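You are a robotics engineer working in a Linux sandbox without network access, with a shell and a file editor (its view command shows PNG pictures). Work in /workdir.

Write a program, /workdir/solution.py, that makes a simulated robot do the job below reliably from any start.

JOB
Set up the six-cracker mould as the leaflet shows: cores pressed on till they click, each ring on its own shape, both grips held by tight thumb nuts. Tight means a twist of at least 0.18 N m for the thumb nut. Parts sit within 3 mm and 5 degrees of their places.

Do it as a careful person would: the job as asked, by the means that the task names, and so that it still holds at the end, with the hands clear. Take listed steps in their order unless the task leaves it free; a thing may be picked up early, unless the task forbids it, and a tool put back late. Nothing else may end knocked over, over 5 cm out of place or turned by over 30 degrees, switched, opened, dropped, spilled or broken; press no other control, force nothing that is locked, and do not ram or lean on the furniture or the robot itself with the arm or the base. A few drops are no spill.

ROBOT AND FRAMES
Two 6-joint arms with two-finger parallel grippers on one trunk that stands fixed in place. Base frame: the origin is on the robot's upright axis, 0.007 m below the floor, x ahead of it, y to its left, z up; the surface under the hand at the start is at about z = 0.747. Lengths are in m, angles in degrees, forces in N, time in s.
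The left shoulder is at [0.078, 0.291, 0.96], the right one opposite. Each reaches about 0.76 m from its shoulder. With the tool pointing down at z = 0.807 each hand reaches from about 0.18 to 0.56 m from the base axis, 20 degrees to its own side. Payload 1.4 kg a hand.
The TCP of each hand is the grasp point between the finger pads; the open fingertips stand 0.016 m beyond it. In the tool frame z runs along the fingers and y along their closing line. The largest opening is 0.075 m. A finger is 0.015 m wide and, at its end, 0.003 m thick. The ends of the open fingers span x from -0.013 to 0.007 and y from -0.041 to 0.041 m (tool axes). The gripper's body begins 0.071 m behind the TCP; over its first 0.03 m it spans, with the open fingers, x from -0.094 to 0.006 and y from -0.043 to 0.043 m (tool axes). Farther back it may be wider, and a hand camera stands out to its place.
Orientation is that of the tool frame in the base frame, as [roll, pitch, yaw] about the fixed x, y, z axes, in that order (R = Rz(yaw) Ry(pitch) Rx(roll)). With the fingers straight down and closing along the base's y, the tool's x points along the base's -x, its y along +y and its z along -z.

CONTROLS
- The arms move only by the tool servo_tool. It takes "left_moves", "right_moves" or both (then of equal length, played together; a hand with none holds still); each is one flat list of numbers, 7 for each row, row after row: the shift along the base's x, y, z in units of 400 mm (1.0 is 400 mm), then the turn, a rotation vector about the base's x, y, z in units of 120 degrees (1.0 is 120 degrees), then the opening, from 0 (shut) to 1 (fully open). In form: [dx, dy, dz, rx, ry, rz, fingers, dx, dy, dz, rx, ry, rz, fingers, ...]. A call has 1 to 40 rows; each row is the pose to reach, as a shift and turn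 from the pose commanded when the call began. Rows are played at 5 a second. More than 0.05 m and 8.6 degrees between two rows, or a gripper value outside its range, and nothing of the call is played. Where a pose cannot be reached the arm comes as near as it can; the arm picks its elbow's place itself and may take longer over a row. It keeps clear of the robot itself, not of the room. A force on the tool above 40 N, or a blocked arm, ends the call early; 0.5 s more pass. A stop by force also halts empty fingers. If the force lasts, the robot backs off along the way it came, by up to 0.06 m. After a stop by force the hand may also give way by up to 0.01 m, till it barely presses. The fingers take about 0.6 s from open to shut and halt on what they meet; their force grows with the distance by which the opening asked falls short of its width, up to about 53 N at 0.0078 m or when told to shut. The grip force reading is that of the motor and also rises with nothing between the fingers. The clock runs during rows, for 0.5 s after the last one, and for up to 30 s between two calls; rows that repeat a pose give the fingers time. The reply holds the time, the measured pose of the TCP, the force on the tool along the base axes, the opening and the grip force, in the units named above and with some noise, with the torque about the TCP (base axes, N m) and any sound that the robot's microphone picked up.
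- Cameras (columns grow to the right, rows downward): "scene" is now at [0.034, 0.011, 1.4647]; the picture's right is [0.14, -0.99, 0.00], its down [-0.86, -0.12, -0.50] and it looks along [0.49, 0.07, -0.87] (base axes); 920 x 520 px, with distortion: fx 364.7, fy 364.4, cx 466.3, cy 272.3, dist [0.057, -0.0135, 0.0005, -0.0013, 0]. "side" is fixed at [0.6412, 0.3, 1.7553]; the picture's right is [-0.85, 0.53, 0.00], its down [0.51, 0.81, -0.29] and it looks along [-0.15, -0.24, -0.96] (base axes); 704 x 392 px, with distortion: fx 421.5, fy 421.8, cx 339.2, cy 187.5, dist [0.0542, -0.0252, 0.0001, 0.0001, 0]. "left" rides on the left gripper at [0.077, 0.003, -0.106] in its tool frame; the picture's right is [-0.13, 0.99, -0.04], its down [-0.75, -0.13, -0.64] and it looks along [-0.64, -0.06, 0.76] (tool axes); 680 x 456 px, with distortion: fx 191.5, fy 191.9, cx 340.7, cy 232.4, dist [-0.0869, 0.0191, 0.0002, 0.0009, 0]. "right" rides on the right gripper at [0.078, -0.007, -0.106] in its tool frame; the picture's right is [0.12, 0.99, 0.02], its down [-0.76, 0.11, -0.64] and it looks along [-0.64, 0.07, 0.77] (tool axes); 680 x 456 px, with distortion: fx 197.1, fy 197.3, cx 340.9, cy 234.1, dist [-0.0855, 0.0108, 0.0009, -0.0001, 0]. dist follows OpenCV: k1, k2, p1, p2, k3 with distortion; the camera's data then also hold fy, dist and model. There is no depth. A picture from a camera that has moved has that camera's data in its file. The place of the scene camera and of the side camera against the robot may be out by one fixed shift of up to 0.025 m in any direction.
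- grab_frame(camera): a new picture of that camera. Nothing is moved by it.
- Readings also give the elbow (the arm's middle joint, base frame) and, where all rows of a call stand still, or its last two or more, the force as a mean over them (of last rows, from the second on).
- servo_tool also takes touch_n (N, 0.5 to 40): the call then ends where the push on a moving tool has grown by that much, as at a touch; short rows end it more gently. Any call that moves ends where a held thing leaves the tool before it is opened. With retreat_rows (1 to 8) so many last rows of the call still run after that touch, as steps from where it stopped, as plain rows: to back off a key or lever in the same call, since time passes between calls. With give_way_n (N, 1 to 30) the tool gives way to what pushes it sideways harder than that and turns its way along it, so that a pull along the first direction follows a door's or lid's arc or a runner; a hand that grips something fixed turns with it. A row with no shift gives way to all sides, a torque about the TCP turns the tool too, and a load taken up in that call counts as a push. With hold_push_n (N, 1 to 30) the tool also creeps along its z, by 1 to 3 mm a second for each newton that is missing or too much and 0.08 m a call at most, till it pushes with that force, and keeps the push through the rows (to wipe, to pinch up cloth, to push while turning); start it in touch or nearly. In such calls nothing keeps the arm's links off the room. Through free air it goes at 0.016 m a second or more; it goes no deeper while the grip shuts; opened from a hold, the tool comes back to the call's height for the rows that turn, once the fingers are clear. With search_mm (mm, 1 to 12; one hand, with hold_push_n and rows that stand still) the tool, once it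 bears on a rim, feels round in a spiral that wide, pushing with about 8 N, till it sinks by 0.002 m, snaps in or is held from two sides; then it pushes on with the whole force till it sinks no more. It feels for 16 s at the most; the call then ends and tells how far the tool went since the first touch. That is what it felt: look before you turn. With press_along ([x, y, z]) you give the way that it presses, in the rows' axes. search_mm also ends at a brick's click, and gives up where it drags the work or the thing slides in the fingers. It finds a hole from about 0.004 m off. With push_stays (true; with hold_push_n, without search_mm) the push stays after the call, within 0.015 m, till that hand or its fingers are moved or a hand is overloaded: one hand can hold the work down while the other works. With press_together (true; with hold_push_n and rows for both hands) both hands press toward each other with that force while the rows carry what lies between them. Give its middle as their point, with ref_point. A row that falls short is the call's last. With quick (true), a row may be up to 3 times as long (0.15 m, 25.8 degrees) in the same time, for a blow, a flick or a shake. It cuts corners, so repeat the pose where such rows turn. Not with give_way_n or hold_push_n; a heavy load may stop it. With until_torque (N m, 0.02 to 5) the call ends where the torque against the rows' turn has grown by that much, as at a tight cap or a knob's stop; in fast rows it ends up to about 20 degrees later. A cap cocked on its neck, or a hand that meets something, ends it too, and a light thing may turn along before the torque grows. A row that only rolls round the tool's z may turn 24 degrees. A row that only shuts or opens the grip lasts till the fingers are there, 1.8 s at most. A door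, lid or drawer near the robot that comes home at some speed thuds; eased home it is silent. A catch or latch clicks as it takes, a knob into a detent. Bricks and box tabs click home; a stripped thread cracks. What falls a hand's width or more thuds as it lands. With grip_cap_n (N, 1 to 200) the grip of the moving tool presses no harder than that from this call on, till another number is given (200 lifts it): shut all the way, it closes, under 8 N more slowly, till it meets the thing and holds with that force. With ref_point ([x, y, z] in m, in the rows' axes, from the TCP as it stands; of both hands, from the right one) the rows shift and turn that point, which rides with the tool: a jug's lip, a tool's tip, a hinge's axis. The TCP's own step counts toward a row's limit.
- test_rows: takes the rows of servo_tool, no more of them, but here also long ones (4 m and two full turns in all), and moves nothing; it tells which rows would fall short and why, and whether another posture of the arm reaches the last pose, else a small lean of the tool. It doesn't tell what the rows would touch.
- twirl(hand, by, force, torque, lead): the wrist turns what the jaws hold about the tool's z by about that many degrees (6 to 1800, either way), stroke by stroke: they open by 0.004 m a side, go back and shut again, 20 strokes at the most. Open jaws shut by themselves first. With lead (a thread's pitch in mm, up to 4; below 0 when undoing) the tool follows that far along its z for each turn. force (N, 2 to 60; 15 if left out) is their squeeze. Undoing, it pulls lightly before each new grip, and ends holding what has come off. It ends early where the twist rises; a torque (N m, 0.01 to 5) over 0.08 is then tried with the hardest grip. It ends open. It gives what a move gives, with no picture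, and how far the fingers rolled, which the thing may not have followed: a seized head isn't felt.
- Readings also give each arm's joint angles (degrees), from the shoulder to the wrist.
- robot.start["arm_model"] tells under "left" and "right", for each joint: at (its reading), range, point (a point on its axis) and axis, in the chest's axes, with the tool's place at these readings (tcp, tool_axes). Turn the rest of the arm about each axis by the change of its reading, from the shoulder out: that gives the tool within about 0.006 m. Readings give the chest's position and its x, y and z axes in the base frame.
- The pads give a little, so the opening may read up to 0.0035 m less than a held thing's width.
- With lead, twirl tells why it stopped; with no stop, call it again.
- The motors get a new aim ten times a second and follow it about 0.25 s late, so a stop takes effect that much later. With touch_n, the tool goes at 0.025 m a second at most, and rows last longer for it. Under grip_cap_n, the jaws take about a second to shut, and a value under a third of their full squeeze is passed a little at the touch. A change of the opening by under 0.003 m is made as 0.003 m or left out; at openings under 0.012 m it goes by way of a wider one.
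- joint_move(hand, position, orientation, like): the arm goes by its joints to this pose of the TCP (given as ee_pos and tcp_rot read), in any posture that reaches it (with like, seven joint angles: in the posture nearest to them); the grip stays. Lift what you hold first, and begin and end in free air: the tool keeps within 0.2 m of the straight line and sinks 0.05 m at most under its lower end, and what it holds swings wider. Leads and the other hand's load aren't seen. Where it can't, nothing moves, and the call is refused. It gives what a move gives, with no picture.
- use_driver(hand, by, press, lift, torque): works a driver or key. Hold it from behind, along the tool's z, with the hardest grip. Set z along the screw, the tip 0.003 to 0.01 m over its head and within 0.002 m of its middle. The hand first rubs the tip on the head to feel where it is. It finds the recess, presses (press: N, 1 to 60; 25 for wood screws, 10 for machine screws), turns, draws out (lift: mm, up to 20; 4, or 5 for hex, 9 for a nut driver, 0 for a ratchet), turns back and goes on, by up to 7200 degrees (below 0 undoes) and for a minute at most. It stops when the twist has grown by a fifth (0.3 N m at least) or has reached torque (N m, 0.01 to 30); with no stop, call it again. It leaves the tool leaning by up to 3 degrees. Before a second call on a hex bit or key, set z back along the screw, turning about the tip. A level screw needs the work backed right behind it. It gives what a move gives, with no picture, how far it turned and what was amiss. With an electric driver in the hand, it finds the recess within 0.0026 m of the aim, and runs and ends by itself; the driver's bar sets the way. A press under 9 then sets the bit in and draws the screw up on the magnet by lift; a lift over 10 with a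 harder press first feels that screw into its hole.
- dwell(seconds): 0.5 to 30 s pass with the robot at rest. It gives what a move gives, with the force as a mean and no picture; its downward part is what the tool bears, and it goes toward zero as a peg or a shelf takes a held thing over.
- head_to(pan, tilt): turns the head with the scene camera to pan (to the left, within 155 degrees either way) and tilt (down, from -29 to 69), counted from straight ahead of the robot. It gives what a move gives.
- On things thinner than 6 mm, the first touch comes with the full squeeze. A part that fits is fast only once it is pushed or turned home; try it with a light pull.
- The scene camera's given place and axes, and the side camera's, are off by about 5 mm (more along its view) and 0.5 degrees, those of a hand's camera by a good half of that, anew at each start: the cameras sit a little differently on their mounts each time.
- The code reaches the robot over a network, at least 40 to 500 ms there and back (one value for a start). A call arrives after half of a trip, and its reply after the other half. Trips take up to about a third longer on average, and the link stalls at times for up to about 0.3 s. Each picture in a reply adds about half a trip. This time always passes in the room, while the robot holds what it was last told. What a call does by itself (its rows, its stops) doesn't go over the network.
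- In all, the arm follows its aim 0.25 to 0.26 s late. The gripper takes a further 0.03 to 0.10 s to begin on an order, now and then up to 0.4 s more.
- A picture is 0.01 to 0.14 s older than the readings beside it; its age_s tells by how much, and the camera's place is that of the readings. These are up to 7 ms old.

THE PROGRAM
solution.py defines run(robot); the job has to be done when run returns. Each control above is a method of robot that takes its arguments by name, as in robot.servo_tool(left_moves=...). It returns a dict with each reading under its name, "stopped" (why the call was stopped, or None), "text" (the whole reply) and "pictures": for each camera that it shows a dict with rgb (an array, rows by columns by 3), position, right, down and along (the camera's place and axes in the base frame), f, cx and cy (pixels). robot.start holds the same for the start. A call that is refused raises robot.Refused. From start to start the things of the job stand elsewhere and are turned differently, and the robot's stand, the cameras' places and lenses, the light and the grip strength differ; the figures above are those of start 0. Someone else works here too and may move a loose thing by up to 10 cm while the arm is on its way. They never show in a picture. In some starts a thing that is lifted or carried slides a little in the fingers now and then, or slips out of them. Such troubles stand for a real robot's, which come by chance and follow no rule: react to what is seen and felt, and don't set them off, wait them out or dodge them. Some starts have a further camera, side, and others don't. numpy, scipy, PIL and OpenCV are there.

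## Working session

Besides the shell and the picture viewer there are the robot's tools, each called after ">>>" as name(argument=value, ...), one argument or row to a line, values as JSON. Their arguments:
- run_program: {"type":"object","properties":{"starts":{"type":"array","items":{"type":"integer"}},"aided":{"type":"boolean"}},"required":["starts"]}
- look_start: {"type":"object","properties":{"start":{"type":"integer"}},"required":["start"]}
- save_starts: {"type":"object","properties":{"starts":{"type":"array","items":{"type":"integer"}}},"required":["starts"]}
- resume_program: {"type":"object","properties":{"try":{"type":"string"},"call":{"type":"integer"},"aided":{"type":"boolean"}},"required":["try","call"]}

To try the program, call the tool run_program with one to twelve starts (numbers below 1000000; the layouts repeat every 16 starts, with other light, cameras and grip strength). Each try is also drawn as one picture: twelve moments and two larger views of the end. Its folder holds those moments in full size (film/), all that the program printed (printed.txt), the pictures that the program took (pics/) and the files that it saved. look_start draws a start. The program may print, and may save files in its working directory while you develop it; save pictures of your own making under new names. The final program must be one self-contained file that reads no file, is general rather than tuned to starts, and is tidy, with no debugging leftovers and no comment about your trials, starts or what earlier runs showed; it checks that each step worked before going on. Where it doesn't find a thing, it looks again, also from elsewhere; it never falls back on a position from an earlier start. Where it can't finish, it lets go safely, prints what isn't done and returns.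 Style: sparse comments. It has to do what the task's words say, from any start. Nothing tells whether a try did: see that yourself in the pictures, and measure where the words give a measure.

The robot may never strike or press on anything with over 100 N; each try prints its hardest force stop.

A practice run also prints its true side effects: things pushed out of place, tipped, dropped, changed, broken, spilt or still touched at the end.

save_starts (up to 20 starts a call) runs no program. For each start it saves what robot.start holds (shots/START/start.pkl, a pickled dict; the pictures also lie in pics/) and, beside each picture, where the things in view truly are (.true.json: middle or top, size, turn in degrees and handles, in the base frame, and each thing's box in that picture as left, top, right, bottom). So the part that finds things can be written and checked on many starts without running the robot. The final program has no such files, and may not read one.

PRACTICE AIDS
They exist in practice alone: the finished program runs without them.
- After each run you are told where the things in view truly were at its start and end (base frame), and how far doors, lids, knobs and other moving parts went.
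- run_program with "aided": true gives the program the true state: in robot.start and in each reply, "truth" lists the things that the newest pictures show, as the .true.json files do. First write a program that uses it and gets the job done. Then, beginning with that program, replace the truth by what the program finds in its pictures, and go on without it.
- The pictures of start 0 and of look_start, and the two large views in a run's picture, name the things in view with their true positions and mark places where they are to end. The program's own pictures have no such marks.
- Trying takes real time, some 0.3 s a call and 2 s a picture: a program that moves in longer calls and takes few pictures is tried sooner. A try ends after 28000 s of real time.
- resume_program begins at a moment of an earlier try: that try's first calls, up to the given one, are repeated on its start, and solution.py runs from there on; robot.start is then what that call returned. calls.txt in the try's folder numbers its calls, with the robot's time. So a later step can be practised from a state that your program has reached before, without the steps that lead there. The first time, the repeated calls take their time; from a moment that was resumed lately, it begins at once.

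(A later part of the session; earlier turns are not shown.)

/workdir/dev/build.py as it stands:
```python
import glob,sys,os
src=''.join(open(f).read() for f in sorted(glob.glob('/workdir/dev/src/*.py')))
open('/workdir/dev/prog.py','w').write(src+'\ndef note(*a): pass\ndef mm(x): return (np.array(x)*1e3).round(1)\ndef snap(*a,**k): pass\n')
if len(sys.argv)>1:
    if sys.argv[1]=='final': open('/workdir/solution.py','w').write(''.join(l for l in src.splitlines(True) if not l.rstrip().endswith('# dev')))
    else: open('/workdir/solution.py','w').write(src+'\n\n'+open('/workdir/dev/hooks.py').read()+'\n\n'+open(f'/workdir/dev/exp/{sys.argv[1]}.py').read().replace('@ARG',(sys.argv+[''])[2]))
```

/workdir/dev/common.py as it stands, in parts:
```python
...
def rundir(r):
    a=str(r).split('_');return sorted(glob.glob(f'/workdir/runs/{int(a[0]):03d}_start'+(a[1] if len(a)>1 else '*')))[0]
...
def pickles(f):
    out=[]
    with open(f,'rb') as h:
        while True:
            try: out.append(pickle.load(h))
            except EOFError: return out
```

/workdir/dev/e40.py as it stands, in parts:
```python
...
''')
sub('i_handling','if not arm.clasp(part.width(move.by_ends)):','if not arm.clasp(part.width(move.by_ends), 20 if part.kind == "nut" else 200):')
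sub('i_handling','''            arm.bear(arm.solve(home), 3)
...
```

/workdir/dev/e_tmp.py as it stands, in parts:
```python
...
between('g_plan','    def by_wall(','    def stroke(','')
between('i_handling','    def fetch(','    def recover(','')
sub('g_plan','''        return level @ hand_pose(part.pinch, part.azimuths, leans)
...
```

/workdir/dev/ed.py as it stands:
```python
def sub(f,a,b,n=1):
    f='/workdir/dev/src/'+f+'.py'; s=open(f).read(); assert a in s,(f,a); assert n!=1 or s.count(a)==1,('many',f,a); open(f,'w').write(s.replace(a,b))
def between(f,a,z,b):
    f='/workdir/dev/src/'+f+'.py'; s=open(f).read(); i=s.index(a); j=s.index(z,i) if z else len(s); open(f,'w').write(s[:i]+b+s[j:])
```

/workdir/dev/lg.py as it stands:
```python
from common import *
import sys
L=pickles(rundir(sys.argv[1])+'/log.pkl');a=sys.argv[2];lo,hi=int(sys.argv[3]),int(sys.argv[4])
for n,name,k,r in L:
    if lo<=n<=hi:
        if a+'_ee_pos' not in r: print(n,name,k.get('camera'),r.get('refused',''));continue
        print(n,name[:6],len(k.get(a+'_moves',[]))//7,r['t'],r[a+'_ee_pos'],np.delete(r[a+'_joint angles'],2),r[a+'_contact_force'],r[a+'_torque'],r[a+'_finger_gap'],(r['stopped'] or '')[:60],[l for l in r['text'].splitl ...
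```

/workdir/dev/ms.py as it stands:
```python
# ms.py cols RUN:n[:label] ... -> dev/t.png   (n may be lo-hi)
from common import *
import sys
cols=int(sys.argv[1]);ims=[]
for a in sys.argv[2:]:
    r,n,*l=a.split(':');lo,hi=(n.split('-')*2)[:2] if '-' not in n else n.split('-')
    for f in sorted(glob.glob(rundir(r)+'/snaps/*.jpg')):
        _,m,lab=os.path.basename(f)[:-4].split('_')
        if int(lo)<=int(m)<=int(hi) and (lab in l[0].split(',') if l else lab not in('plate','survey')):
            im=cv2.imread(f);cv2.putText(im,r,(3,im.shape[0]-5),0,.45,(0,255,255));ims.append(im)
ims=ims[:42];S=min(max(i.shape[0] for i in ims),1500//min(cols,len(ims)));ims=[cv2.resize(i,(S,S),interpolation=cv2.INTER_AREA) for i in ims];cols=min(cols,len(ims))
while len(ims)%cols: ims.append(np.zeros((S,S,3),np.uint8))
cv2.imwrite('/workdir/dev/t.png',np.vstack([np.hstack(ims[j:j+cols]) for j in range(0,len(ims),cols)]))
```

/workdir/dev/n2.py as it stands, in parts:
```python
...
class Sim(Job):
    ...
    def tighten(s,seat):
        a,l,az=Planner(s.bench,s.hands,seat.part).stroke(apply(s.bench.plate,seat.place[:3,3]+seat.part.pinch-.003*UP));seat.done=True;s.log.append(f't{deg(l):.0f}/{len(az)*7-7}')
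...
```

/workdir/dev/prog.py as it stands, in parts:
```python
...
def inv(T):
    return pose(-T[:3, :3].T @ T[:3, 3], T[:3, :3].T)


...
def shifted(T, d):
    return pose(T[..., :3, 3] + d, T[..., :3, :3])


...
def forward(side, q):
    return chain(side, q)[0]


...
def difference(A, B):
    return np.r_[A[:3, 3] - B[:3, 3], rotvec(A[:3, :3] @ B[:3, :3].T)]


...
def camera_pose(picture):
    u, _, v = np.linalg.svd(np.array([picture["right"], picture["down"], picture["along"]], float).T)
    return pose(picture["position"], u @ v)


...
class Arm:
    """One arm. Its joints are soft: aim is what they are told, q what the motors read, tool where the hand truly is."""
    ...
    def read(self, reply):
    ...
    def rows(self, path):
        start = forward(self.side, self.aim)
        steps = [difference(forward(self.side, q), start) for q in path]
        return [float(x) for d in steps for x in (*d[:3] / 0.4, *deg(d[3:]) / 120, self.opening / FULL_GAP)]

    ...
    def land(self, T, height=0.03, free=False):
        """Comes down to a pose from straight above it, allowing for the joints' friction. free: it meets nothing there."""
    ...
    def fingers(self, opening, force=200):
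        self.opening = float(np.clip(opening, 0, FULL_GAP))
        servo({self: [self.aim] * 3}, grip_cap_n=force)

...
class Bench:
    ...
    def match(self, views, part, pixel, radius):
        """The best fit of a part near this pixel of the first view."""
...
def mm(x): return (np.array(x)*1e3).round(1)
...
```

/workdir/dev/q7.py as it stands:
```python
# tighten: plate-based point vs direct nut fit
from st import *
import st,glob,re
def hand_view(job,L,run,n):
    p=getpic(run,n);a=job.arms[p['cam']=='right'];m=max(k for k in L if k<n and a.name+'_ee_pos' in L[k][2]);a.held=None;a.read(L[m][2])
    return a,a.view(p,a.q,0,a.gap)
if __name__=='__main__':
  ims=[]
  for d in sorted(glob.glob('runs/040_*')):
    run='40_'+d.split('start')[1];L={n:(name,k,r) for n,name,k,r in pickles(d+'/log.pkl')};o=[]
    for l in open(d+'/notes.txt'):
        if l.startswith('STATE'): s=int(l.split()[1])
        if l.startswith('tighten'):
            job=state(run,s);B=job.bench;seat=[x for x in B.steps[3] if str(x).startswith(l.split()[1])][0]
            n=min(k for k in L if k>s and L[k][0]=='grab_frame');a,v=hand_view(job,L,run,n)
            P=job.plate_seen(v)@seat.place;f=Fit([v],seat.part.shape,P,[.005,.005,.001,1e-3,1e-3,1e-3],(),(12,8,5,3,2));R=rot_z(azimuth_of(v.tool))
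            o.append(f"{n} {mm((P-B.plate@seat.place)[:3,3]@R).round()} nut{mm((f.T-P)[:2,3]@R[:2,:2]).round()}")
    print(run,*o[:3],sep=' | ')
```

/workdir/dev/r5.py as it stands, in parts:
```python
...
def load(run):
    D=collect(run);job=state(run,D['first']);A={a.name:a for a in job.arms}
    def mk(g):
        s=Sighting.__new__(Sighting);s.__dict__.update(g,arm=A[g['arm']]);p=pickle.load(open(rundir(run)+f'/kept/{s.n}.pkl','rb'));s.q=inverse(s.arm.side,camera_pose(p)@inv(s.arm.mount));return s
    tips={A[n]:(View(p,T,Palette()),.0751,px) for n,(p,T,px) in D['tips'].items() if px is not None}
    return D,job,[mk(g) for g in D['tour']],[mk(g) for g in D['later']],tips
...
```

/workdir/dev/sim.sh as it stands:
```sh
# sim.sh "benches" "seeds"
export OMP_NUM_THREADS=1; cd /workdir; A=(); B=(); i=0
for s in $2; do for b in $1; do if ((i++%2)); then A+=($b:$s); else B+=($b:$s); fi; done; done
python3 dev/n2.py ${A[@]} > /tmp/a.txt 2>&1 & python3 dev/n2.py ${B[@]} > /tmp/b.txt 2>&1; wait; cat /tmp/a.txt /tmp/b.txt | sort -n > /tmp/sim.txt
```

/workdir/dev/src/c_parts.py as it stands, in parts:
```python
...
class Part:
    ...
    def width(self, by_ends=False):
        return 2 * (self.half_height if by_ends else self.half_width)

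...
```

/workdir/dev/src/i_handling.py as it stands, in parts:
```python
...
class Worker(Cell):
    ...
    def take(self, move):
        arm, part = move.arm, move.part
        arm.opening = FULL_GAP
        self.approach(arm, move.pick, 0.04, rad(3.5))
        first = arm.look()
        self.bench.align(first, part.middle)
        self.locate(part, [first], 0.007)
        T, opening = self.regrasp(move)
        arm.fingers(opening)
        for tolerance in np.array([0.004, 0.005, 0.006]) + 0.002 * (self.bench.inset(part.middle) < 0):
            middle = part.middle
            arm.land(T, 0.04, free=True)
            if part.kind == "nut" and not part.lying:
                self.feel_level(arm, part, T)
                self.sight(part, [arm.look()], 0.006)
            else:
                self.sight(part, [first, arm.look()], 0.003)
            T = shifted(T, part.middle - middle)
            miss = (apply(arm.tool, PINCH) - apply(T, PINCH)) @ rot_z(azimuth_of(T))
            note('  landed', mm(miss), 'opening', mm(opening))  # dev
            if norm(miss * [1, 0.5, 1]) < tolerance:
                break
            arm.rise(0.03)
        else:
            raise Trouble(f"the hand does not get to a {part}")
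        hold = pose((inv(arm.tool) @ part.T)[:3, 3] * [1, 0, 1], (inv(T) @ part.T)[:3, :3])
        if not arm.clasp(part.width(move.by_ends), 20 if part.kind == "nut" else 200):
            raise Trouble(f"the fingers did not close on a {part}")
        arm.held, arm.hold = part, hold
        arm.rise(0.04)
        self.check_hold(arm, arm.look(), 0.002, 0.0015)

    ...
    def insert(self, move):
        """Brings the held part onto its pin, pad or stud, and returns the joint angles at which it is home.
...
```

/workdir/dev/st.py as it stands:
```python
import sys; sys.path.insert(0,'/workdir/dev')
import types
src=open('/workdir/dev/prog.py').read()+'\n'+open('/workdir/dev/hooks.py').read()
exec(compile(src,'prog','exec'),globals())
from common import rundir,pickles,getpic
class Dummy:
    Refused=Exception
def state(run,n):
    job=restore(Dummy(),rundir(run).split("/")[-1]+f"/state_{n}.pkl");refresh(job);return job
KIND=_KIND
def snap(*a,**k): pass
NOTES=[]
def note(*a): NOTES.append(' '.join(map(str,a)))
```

```bash
cd /workdir && grep -H "left the tool\|slipped" runs/03[3478]_*/notes.txt runs/040_*/notes.txt | grep -v tighten | sed -E "s/runs\/0//; s/_start/_/; s/\/notes.txt:TROUBLE//; s/: the held.*one//" | cut -c1-150; grep "held" runs/040_start100/notes.txt | sed -E 's/\[ +/[/g; s/  +/ /g' | awk '{gsub(/[\[\]]/,""); if ($4>1.2||$4<-1.2||$2>1.5||$2<-1.5) printf "%d:%s,%s ", NR,$2,$4}'; echo; python3 dev/lg.py 40_111 right 184 187 | cut -c1-170;  python3 dev/lg.py 40_100 left 564 570 | cut -c1-170; python3 dev/ms.py 4 40_100:565-569 40_100:766-770
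```

```text
33_47 647 stopped in row 4 (left hand) ['advance', 'free', 'fetch', 'servo']
34_71 841 stopped in row 5 (right hand) ['advance', '<genexpr>', 'deliver', 'take', 'rise', 'servo']
37_87 784 stopped in row 5 (right hand) ['advance', '<genexpr>', 'deliver', 'take', 'rise', 'servo']
37_89 733 stopped in row 6 (right hand) ['advance', '<genexpr>', 'deliver', 'put_in', 'insert', 'approach', 'route', 'swing', 'servo']
38_80 311 stopped in row 3 (left hand) ['advance', '<genexpr>', 'deliver', 'take', 'clasp', 'fingers', 'servo']
38_80 361 stopped in row 5 (left hand) ['advance', '<genexpr>', 'deliver', 'take', 'rise', 'servo']
38_87 510 stopped in row 14 (right hand) ['advance', '<genexpr>', 'deliver', 'set_down', 'approach', 'route', 'swing', 'servo']
38_89 352 stopped in row 5 (right hand) ['advance', '<genexpr>', 'deliver', 'take', 'rise', 'servo']
40_100 569 stopped in row 4 (left hand) ['advance', '<genexpr>', 'deliver', 'put_in', 'insert', 'approach', 'route', 'swing', 'servo']
40_100 591 stopped in row 5 (left hand) ['advance', '<genexpr>', 'deliver', 'take', 'rise', 'servo']
40_100 770 stopped in row 6 (left hand) ['advance', '<genexpr>', 'deliver', 'put_in', 'insert', 'approach', 'route', 'swing', 'servo']
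40_106 78 stopped in row 4 (left hand) ['draw_board', '<genexpr>', 'deliver', 'set_down', 'approach', 'route', 'swing', 'servo']
18:0.,1.4 62:569,in 63:591,in 73:770,in 76:1.7,0.8 
184 grab_frame right 
185 servo_ 6 347.7 [0.642, -0.1343, 0.8084] [ 18.   53.2  78.7  -0.3 101.8  15.5] [-3.1, -1.0, 2.7] [-0.05, 0.08, 0.03] 0.0264  []
186 servo_ 3 349.3 [0.6452, -0.1337, 0.8118] [ 18.1  53.2  78.7  -1.4 102.3  15.6] [-0.4, -1.2, 1.4] [0.0, -0.01, 0.08] 0.0  []
187 dwell 0 350.6 [0.6452, -0.1337, 0.8118] [ 18.1  53.2  78.7  -1.4 102.3  15.6] [-0.6, -0.4, 1.3] [0.02, -0.03, 0.08] 0.0  []
564 servo_ 3 943.5 [0.383, 0.3277, 0.7719] [ -2.9  23.1 129.3   9.3  92.5  -4.9] [-1.9, 0.3, 2.7] [0.08, 0.06, 0.02] 0.0461  []
565 grab_frame left 
566 servo_ 3 946.7 [0.3831, 0.3273, 0.7718] [ -2.8  23.1 129.3   9.2  92.6  -4.9] [-1.8, 0.8, 4.5] [-0.03, 0.05, -0.01] 0.0251  []
567 servo_ 5 948.4 [0.3785, 0.3278, 0.8105] [ -4.3  17.1 125.7  20.8  89.4  -7.7] [-2.8, -0.8, -0.9] [0.08, -0.05, 0.07] 0.025  []
568 grab_frame left 
569 servo_ 9 951.6 [0.4666, 0.2896, 0.8376] [  1.9  28.6 101.7  31.2  89.7  -4.8] [0.9, 0.3, -0.5] [-0.04, 0.0, 0.0] 0.0 stopped in row 4 (left hand): the held thing left
570 dwell 0 952.9 [0.4666, 0.2896, 0.8375] [  1.9  28.6 101.7  31.2  89.7  -4.8] [-0.7, 0.0, 0.2] [0.0, 0.0, 0.0] 0.0  []
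```

View /workdir/dev/t.png

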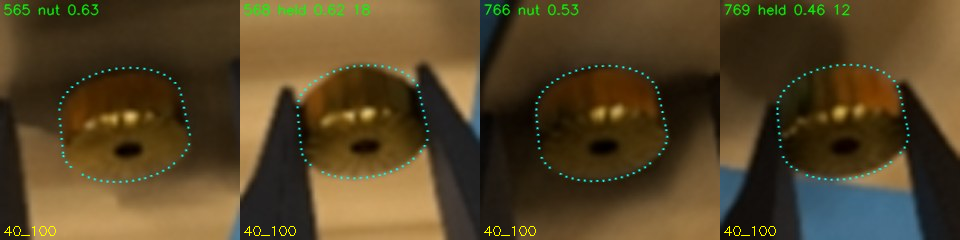

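```bash
cd /workdir && grep -B8 "TROUBLE 78 " runs/040_start106/notes.txt | sed -E "s/\[ +/[/g; s/  +/ /g" | cut -c1-120; cat > dev/r14.py <<'E'
# every nut pick: lean, landed, gap, outcome
import glob,re
for d in sorted(glob.glob('runs/03[478]_*')+glob.glob('runs/04*')):
    t=open(d+'/notes.txt').read();o=[]
    for m in re.split(r'\n(?=MOVE|STATE)',t):
        h=re.match(r"MOVE (\d+) nut .*tilt (\d+).*\('\w+', (-?\d+)",m)
        if not h or 'landed' not in m: continue
        l=re.findall(r'landed \[(.*?)\]',m)[-1].split();g=re.findall(r'held.*gap (\S+)',m)
        o.append(f"{'UL?I'[int(h[2])//60]}{h[3]}({float(l[0]):.0f},{float(l[2]):.0f};{g[0] if g else ''})"+'SLIP'*('left the tool' in m))
    if o: print(d[6:].replace('_start',':'),*o,end=' | ')
E
python3 dev/r14.py
```

```text
 locate nut [-0.1 0. -0.2] tilt 0 merit 0.69
 felt -3.1 [-1.4, 0.4, 1.7]
 locate nut [2.4 -1.4 -0. ] tilt 7 merit 0.84
 landed [-7.2 1.2 -1.9] opening 45.2
 felt 1.2 [0.3, 1.0, 3.5]
 locate nut [-1.2 0.2 -0.4] tilt 6 merit 0.80
 landed [0. 0.6 -1.5] opening 45.2
 held [0.1 0. 0.2] [0. -0.5 0. ] merit 0.89 gap -1.1
TROUBLE 78 stopped in row 4 (left hand): the held thing left the tool; the commanded pose is now the measured one ['draw
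34:67 U20(2,1;-1.9) U25(0,2;-1.3) | 34:68 U20(-2,1;-1.1) U15(-2,1;-1.1) | 34:71 U20(-1,-0;-1.2) U25(1,0;)SLIP U25(1,3;-2.2) | 34:72 U20(2,-1;-0.5) | 34:74 U20(-1,-0;-2.0) U20(-1,0;-2.0) U30(-0,-1;-1.4) | 34:77 U20(-1,2;-1.9) U20(0,1;-1.3) | 34:79 U25(-1,-0;-1.7) U30(1,-0;-1.7) | 37:81 U10(-1,1;-1.3) U20(1,2;-1.3) | 37:82 U5(-1,0;-1.1) U20(0,2;-1.3) | 37:85 U20(-2,2;-1.4) U20(0,2;-1.4) U20(-1,1;-1.5) U15(-0,2;-1.5) U25(0,1;-0.8) U30(-0,3;-1.2) | 37:86 U35(0,-2;-1.3) U30(-0,-0;-1.3) U15(-2,3;-1.5) U15(-1,0;0.1) U15(0,1;-0.7) | 37:87 U10(-1,-1;-1.7) U20(-1,0;-1.3) U30(-0,-2;-1.3) U30(3,-3;)SLIP U20(0,1;) U20(-2,-0;) U20(-1,1;) | 37:88 U20(3,-4;-1.5) U15(-2,-0;-1.2) U25(-0,-1;-1.4) | 37:89 U20(-1,2;-1.5) U35(-3,-0;-1.5)SLIP U35(-2,2;-0.7) U20(-2,-3;0.5) | 37:91 U0(1,-2;-1.1) U25(2,-2;-1.1) | 37:92 U20(0,2;-0.8) U5(1,-2;-1.3) U25(-1,1;-0.8) | 37:95 U15(-3,2;-1.2) U20(1,1;-0.9) | 38:80 I50(1,-4;-0.8) L30(0,0;-0.1) L45(-2,3;-0.8) U15(-2,2;-1.1) I50(1,2;)SLIP I50(-0,2;-1.4) L50(-1,-1;)SLIP | 38:85 U15(-1,-0;-0.7) U25(-2,2;-1.3) | 38:86 I50(-1,-1;-1.3) L-25(-2,2;-1.3) U5(-0,2;-1.1) I45(-3,2;-0.9) L-20(-1,-2;-1.3) U20(-3,-0;-1.1) | 38:87 I50(-1,-0;-1.6) L-25(-0,-0;-0.9) U20(-2,2;-1.2) I50(3,-0;-1.6)SLIP I50(-3,2;-1.2) L45(2,-0;-1.2) U15(2,1;-0.9) | 38:89 I50(-2,0;-1.1) L15(-2,2;-1.5) L-25(-1,2;-1.5) I45(2,-2;-1.1) U20(-3,3;-1.5) L-30(-0,3;)SLIP U15(-3,2;-1.1) | 40:100 U20(-2,-2;-0.8)SLIP I45(0,-2;)SLIP I45(-1,-1;-1.2) L-20(-1,5;-0.8) U20(0,-2;-1.5) U20(3,-2;-1.3)SLIP I45(-1,-1;-1.2) L-20(1,1;-1.3) U20(-2,-2;-0.8) | 40:101 U20(-3,-2;-0.9) U25(-2,-2;-1.2) U20(-2,-2;-0.9) | 40:103 U10(-1,-2;-1.3) U20(-3,-2;-0.9) | 40:105 U15(-2,-2;-1.4) U15(1,-2;-0.8) | 40:106 U20(0,-2;-1.1)SLIP U10(-1,-2;-1.1) U20(1,-2;-1.4) | 40:109 U10(0,-2;-1.2) U20(-0,-2;-1.4) | 40:111 U20(-2,-2;-1.3) U20(-0,-2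;-1.3) U15(-2,-2;-0.7) | 40:96 L0(2,-2;) U10(0,-2;-0.8) U15(4,-2;-1.3) | 40:97 U10(-1,-2;-1.4) U20(-4,-2;-0.9) U15(-2,-2;-1.1) | 40:98 U20(-3,-2;-1.2) U0(-0,-3;-0.9) | 40:99 U15(-0,-2;-1.3) U20(-0,-2;-1.3) | 
```

```bash
cd /workdir && cat > dev/r15.py <<'E'
import glob,re,collections
N=collections.Counter()
for d in sorted(glob.glob('runs/03[3478]_*')+glob.glob('runs/04*')):
    t=open(d+'/notes.txt').read();o=[]
    for m in re.split(r'\n(?=MOVE|STATE)',t):
        h=re.match(r"MOVE (\d+) (\w+) ",m)
        if not h or 'held' not in m: continue
        N[h[2]]+=1
        for i,(a,b) in enumerate(re.findall(r'held \[(.*?)\] \[(.*?)\]',m)[:2]):
            a=[float(x) for x in a.split()];b=[float(x) for x in b.split()]
            if max(abs(a[0]),abs(a[2]))>2.5 or abs(b[1])>3: o.append(f'{h[1]}{h[2]}#{i}({a[0]},{a[2]},{b[1]})')
    if o: print(d[6:].replace('_start',':'),*o,end=' | ')
print(N)
E
python3 dev/r15.py; grep -n "clasp(" dev/exp/*.py | head -8 | cut -c1-170; grep -h -i -E "slip|slid|trouble" runs/040_start100/calls.txt | head -3 | cut -c1-200
```

```text
33:37 63core#1(-0.2,-3.0,-0.1) | 33:43 124core#1(-0.2,-2.6,0.1) | 34:67 548yellow#0(2.2,4.3,-0.7) | 34:68 600nut#1(-0.4,-4.7,-1.0) | 34:71 619green#1(-0.2,2.3,-5.6) 640green#1(-0.2,-2.6,-0.2) 850nut#1(-0.3,-4.3,-0.8) | 34:72 680green#0(0.4,3.2,0.1) 753yellow#0(-0.7,-5.1,4.2) | 34:74 131core#0(2.0,2.9,0.0) 573yellow#0(-0.5,-4.8,7.0) 668grip#1(-0.2,-3.3,-0.4) | 34:77 472yellow#0(0.1,-4.6,3.6) | 34:78 511green#0(0.1,-3.8,7.8) | 34:79 539yellow#0(2.6,1.5,-0.2) 602pink#0(-1.1,-4.2,0.2) 622pink#0(-0.1,4.1,-0.6) | 37:86 720nut#1(0.3,3.4,-0.9) | 37:88 509pink#0(1.7,3.1,-1.8) | 37:89 765nut#1(0.3,3.7,0.3) | 37:92 230core#1(-0.4,-0.9,3.4) | 38:86 170grip#0(2.4,2.7,-0.6) 375nut#0(0.9,2.6,-0.5) | 38:87 147grip#1(-0.3,-4.4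,-1.2) 575nut#0(3.2,1.3,1.1) | 38:89 61nut#0(-0.6,0.5,-3.2) 84nut#0(2.9,2.2,-0.5) | 40:103 529nut#0(2.6,0.0,2.3) | 40:105 508yellow#0(2.7,-1.0,-0.0) | 40:106 609yellow#0(2.8,-0.1,-0.7) | 40:110 63core#1(0.2,2.6,-0.3) | 40:96 187core#0(3.9,3.0,-0.3) 187core#1(-0.3,-2.7,0.2) 475yellow#0(0.8,1.7,3.7) | 40:98 542green#0(2.7,-0.4,0.3) | 40:99 310core#0(-1.4,-2.7,-0.9) 517yellow#0(3.4,1.1,-0.4) | Counter({'core': 500, 'grip': 142, 'nut': 119, 'green': 82, 'yellow': 82, 'pink': 79})
dev/exp/drag.py:9:        if not arm.clasp(width):
```

```bash
cd /workdir; python3 - <<'E'
import sys; sys.path.insert(0,'dev')
from ed import *
sub('i_handling','''part.width(move.by_ends), 20 if part.kind == "nut" else 200):''','''part.width(move.by_ends)):''')
sub('i_handling','''        arm.fingers(opening)
        for tolerance''','''        arm.fingers(opening)
        drift = np.zeros(3)
        for tolerance''')
sub('i_handling','''            arm.land(T, 0.04, free=True)
''','''            arm.land(shifted(T, -drift), 0.04, free=True)
            drift += 0.4 * np.clip((arm.tool - T)[:3, 3], -0.004, 0.004)
''')
E
python3 dev/build.py; sed -n 14,30p dev/n2.py | cut -c1-220; cat dev/exp/full.py | cut -c1-200
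```

```text
    skip=0
    def __init__(s,n,seed):
        D=pickle.load(open(f'/workdir/dev/ds/bench_{n}.pkl','rb'));s.rng=r=np.random.default_rng(seed*100+n)
        Job.__init__(s,type('R',(),dict(start=D['start'],n=0,Refused=KeyError))());B=s.bench=Bench(D['plate'],D['k'])
        B.board,B.board_half,B.corner,B.clutter=D['board'],np.minimum(D['half'],[1,.325]),D['corner'],D['clutter'].astype(float).round(4);B.parts=[Part(k,B.k,T) for k,T in D['parts']]
        for p in B.parts:
            if B.inset(p.middle)>.002 and (p.lying or tilt_of(p.T)<.1): p.settle(B.board[2,3])
        X=np.dstack([np.moveaxis(np.indices((MAP_SIZE,MAP_SIZE)),0,-1)*MAP_CELL+B.corner[:2],np.zeros((MAP_SIZE,MAP_SIZE))])
        for p in B.parts: B.clutter[(abs(B.clutter-B.table-.025)<.003)&(apply(inv(B.board),X)[...,0]>B.board_half[0])&(norm((X-p.middle)[...,:2],axis=-1)<p.body.radius+.065)]=B.clutter.min()
        s.hands=[a for a in s.arms if a.distance(B.plate[:3,3])<.8];B.home,B.strip=B.board,.04;s.log=[];s.when=r.integers(0,14) if seed else -1
        for a in s.arms: a.mount=pose([0.077,0,-0.106])
        for a,e in zip(s.arms,D.get('errors',[])): a.errors=e.copy()
        if seed:
            for a in s.arms if 'errors' not in D else []:
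                a.errors[3:6]=rad(r.normal(0,2.6,3));a.errors[24:27]=(forward(a.side,a.q)-a.true_pose(a.q))[:3,3]
            for p in B.parts:
                if p.kind=='core':
def run(robot):
    robot = Logged(robot, pics=True); t0 = _time.time(); start = int(_os.getcwd().split('start')[-1]); arg = """@ARG"""
    opt = eval(arg) if arg.startswith('{') else {'state': arg} if arg else {}
    robot.limit = opt.get('limit', 1e9); globals()['MOST_SETBACKS'] = opt.get('troubles', 4)
    try:
        if 'state' in opt:
            st = opt['state']; job = restore(robot, st[start] if isinstance(st, dict) else st); refresh(job); exec(opt.get('do', ''), dict(globals(), job=job, B=job.bench, only=lambda i: (job.work(lam
        else: job = Job(robot); job.prepare()
        if start in opt.get('flip', ()):
            real = is_reversed; globals()['is_reversed'] = lambda v, p: real(v, p) != (p.kind == 'nut')
            nut = min((p for p in job.bench.loose if p.kind == 'nut'), key=lambda p: p.middle[1] * (-1) ** start)
            for _ in range(4):
                if not job.attempt(job.inspect, nut) or nut.upright or not job.attempt(job.deliver, nut, []): break
            globals()['is_reversed'] = real; nut.inspected = False; note('FLIPPED', robot.n)
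        job.skip = opt.get(start, 0)
        job.assemble()
    except Exception: note(_tb.format_exc()); print(_tb.format_exc()[-200:])
    note('END calls', robot.n, 't', robot.last.get('t'), 'real %.0f cpu %.0f' % (_time.time() - t0, _time.process_time()), 'not done:', [str(s) for s in job.bench.seats if not s.done])
```

```bash
cd /workdir && sed -i "s/dict(start=D\['start'\],n=0/dict(start=dict(D['start'],pictures=dict.fromkeys(('left','right'),dict(position=[0,0,0],right=[1,0,0],down=[0,1,0],along=[0,0,1]))),n=0/" dev/n2.py && bash dev/sim.sh "164 165" "1"; tail -4 /tmp/sim.txt | cut -c1-200; cat > dev/r16.py <<'E'
# smoke test of tighten/insert code paths with a perfect fake robot + mount from the start picture
from q7 import *
import json
run='40_103';d=rundir(run);L={n:(name,k,r) for n,name,k,r in pickles(d+'/log.pkl')}
S=sorted(int(f.split('_')[-1][:-4]) for f in glob.glob(d+'/state_*'));job=state(run,max(s for s in S if s<688))
for a in job.arms:
    p=json.load(open(d+f'/pics/000_{a.name}.json'));print(mm(difference(inv(forward(a.side,a.first_q))@camera_pose(p),a.mount)))
import st
cnt=[0]
def fake(paths,may_stop=False,**o):
    for a,p in paths.items():
        r=np.reshape(a.rows(p),(-1,7));assert np.isfinite(r).all();a.aim=np.array(p[-1]);a.q=a.aim.copy();a.gap=max(a.opening,.025);cnt[0]+=1;a.twist=.05+.4*(cnt[0]>40)
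    return dict(stopped=None)
st.servo=fake;job.plate_seen=lambda v:job.bench.plate;Arm.look=lambda s:None;job.confirm=lambda a,s:None
job.tighten(job.bench.steps[3][1]);print('\n'.join(NOTES[:4]+NOTES[-2:]))
E
python3 dev/r16.py
```

```text
164:1 ok 7s  c4 c4 c3 c5 c3 y3 t20/154 t15/154
165:1 ok 6s  c3 c2 c2 slide-125 c6 c2 t15/154 t25/126 slide111
[ 0.   0.1  0.2 -1.3  1.1 -0.1]
[ 0.2 -0.4 -0.3  0.2 -0.9  1.1]
tighten right nut right 25.0 [ 90. -50.]
  circle [[0.0, 0.0, 0.0], [0.0, 0.0, 0.0], [0.0, 0.0, 0.0]]
  grip 686 [-0.2  2.2 -6.5] 25.0 twist 0.05
  stroke 686 140.0 [ -3.4  -6.  -13. ] twist 0.05 
  stroke 686 980.0 [ -3.4  -6.  -13. ] twist 0.45 
  twists [0.   0.37 0.37] 0.05 []
```

```bash
cd /workdir && rm -rf dev/src_v10 && cp -r dev/src dev/src_v10 && python3 dev/build.py full "{'limit':7000,'troubles':8}"
```

```text
(no output)
```

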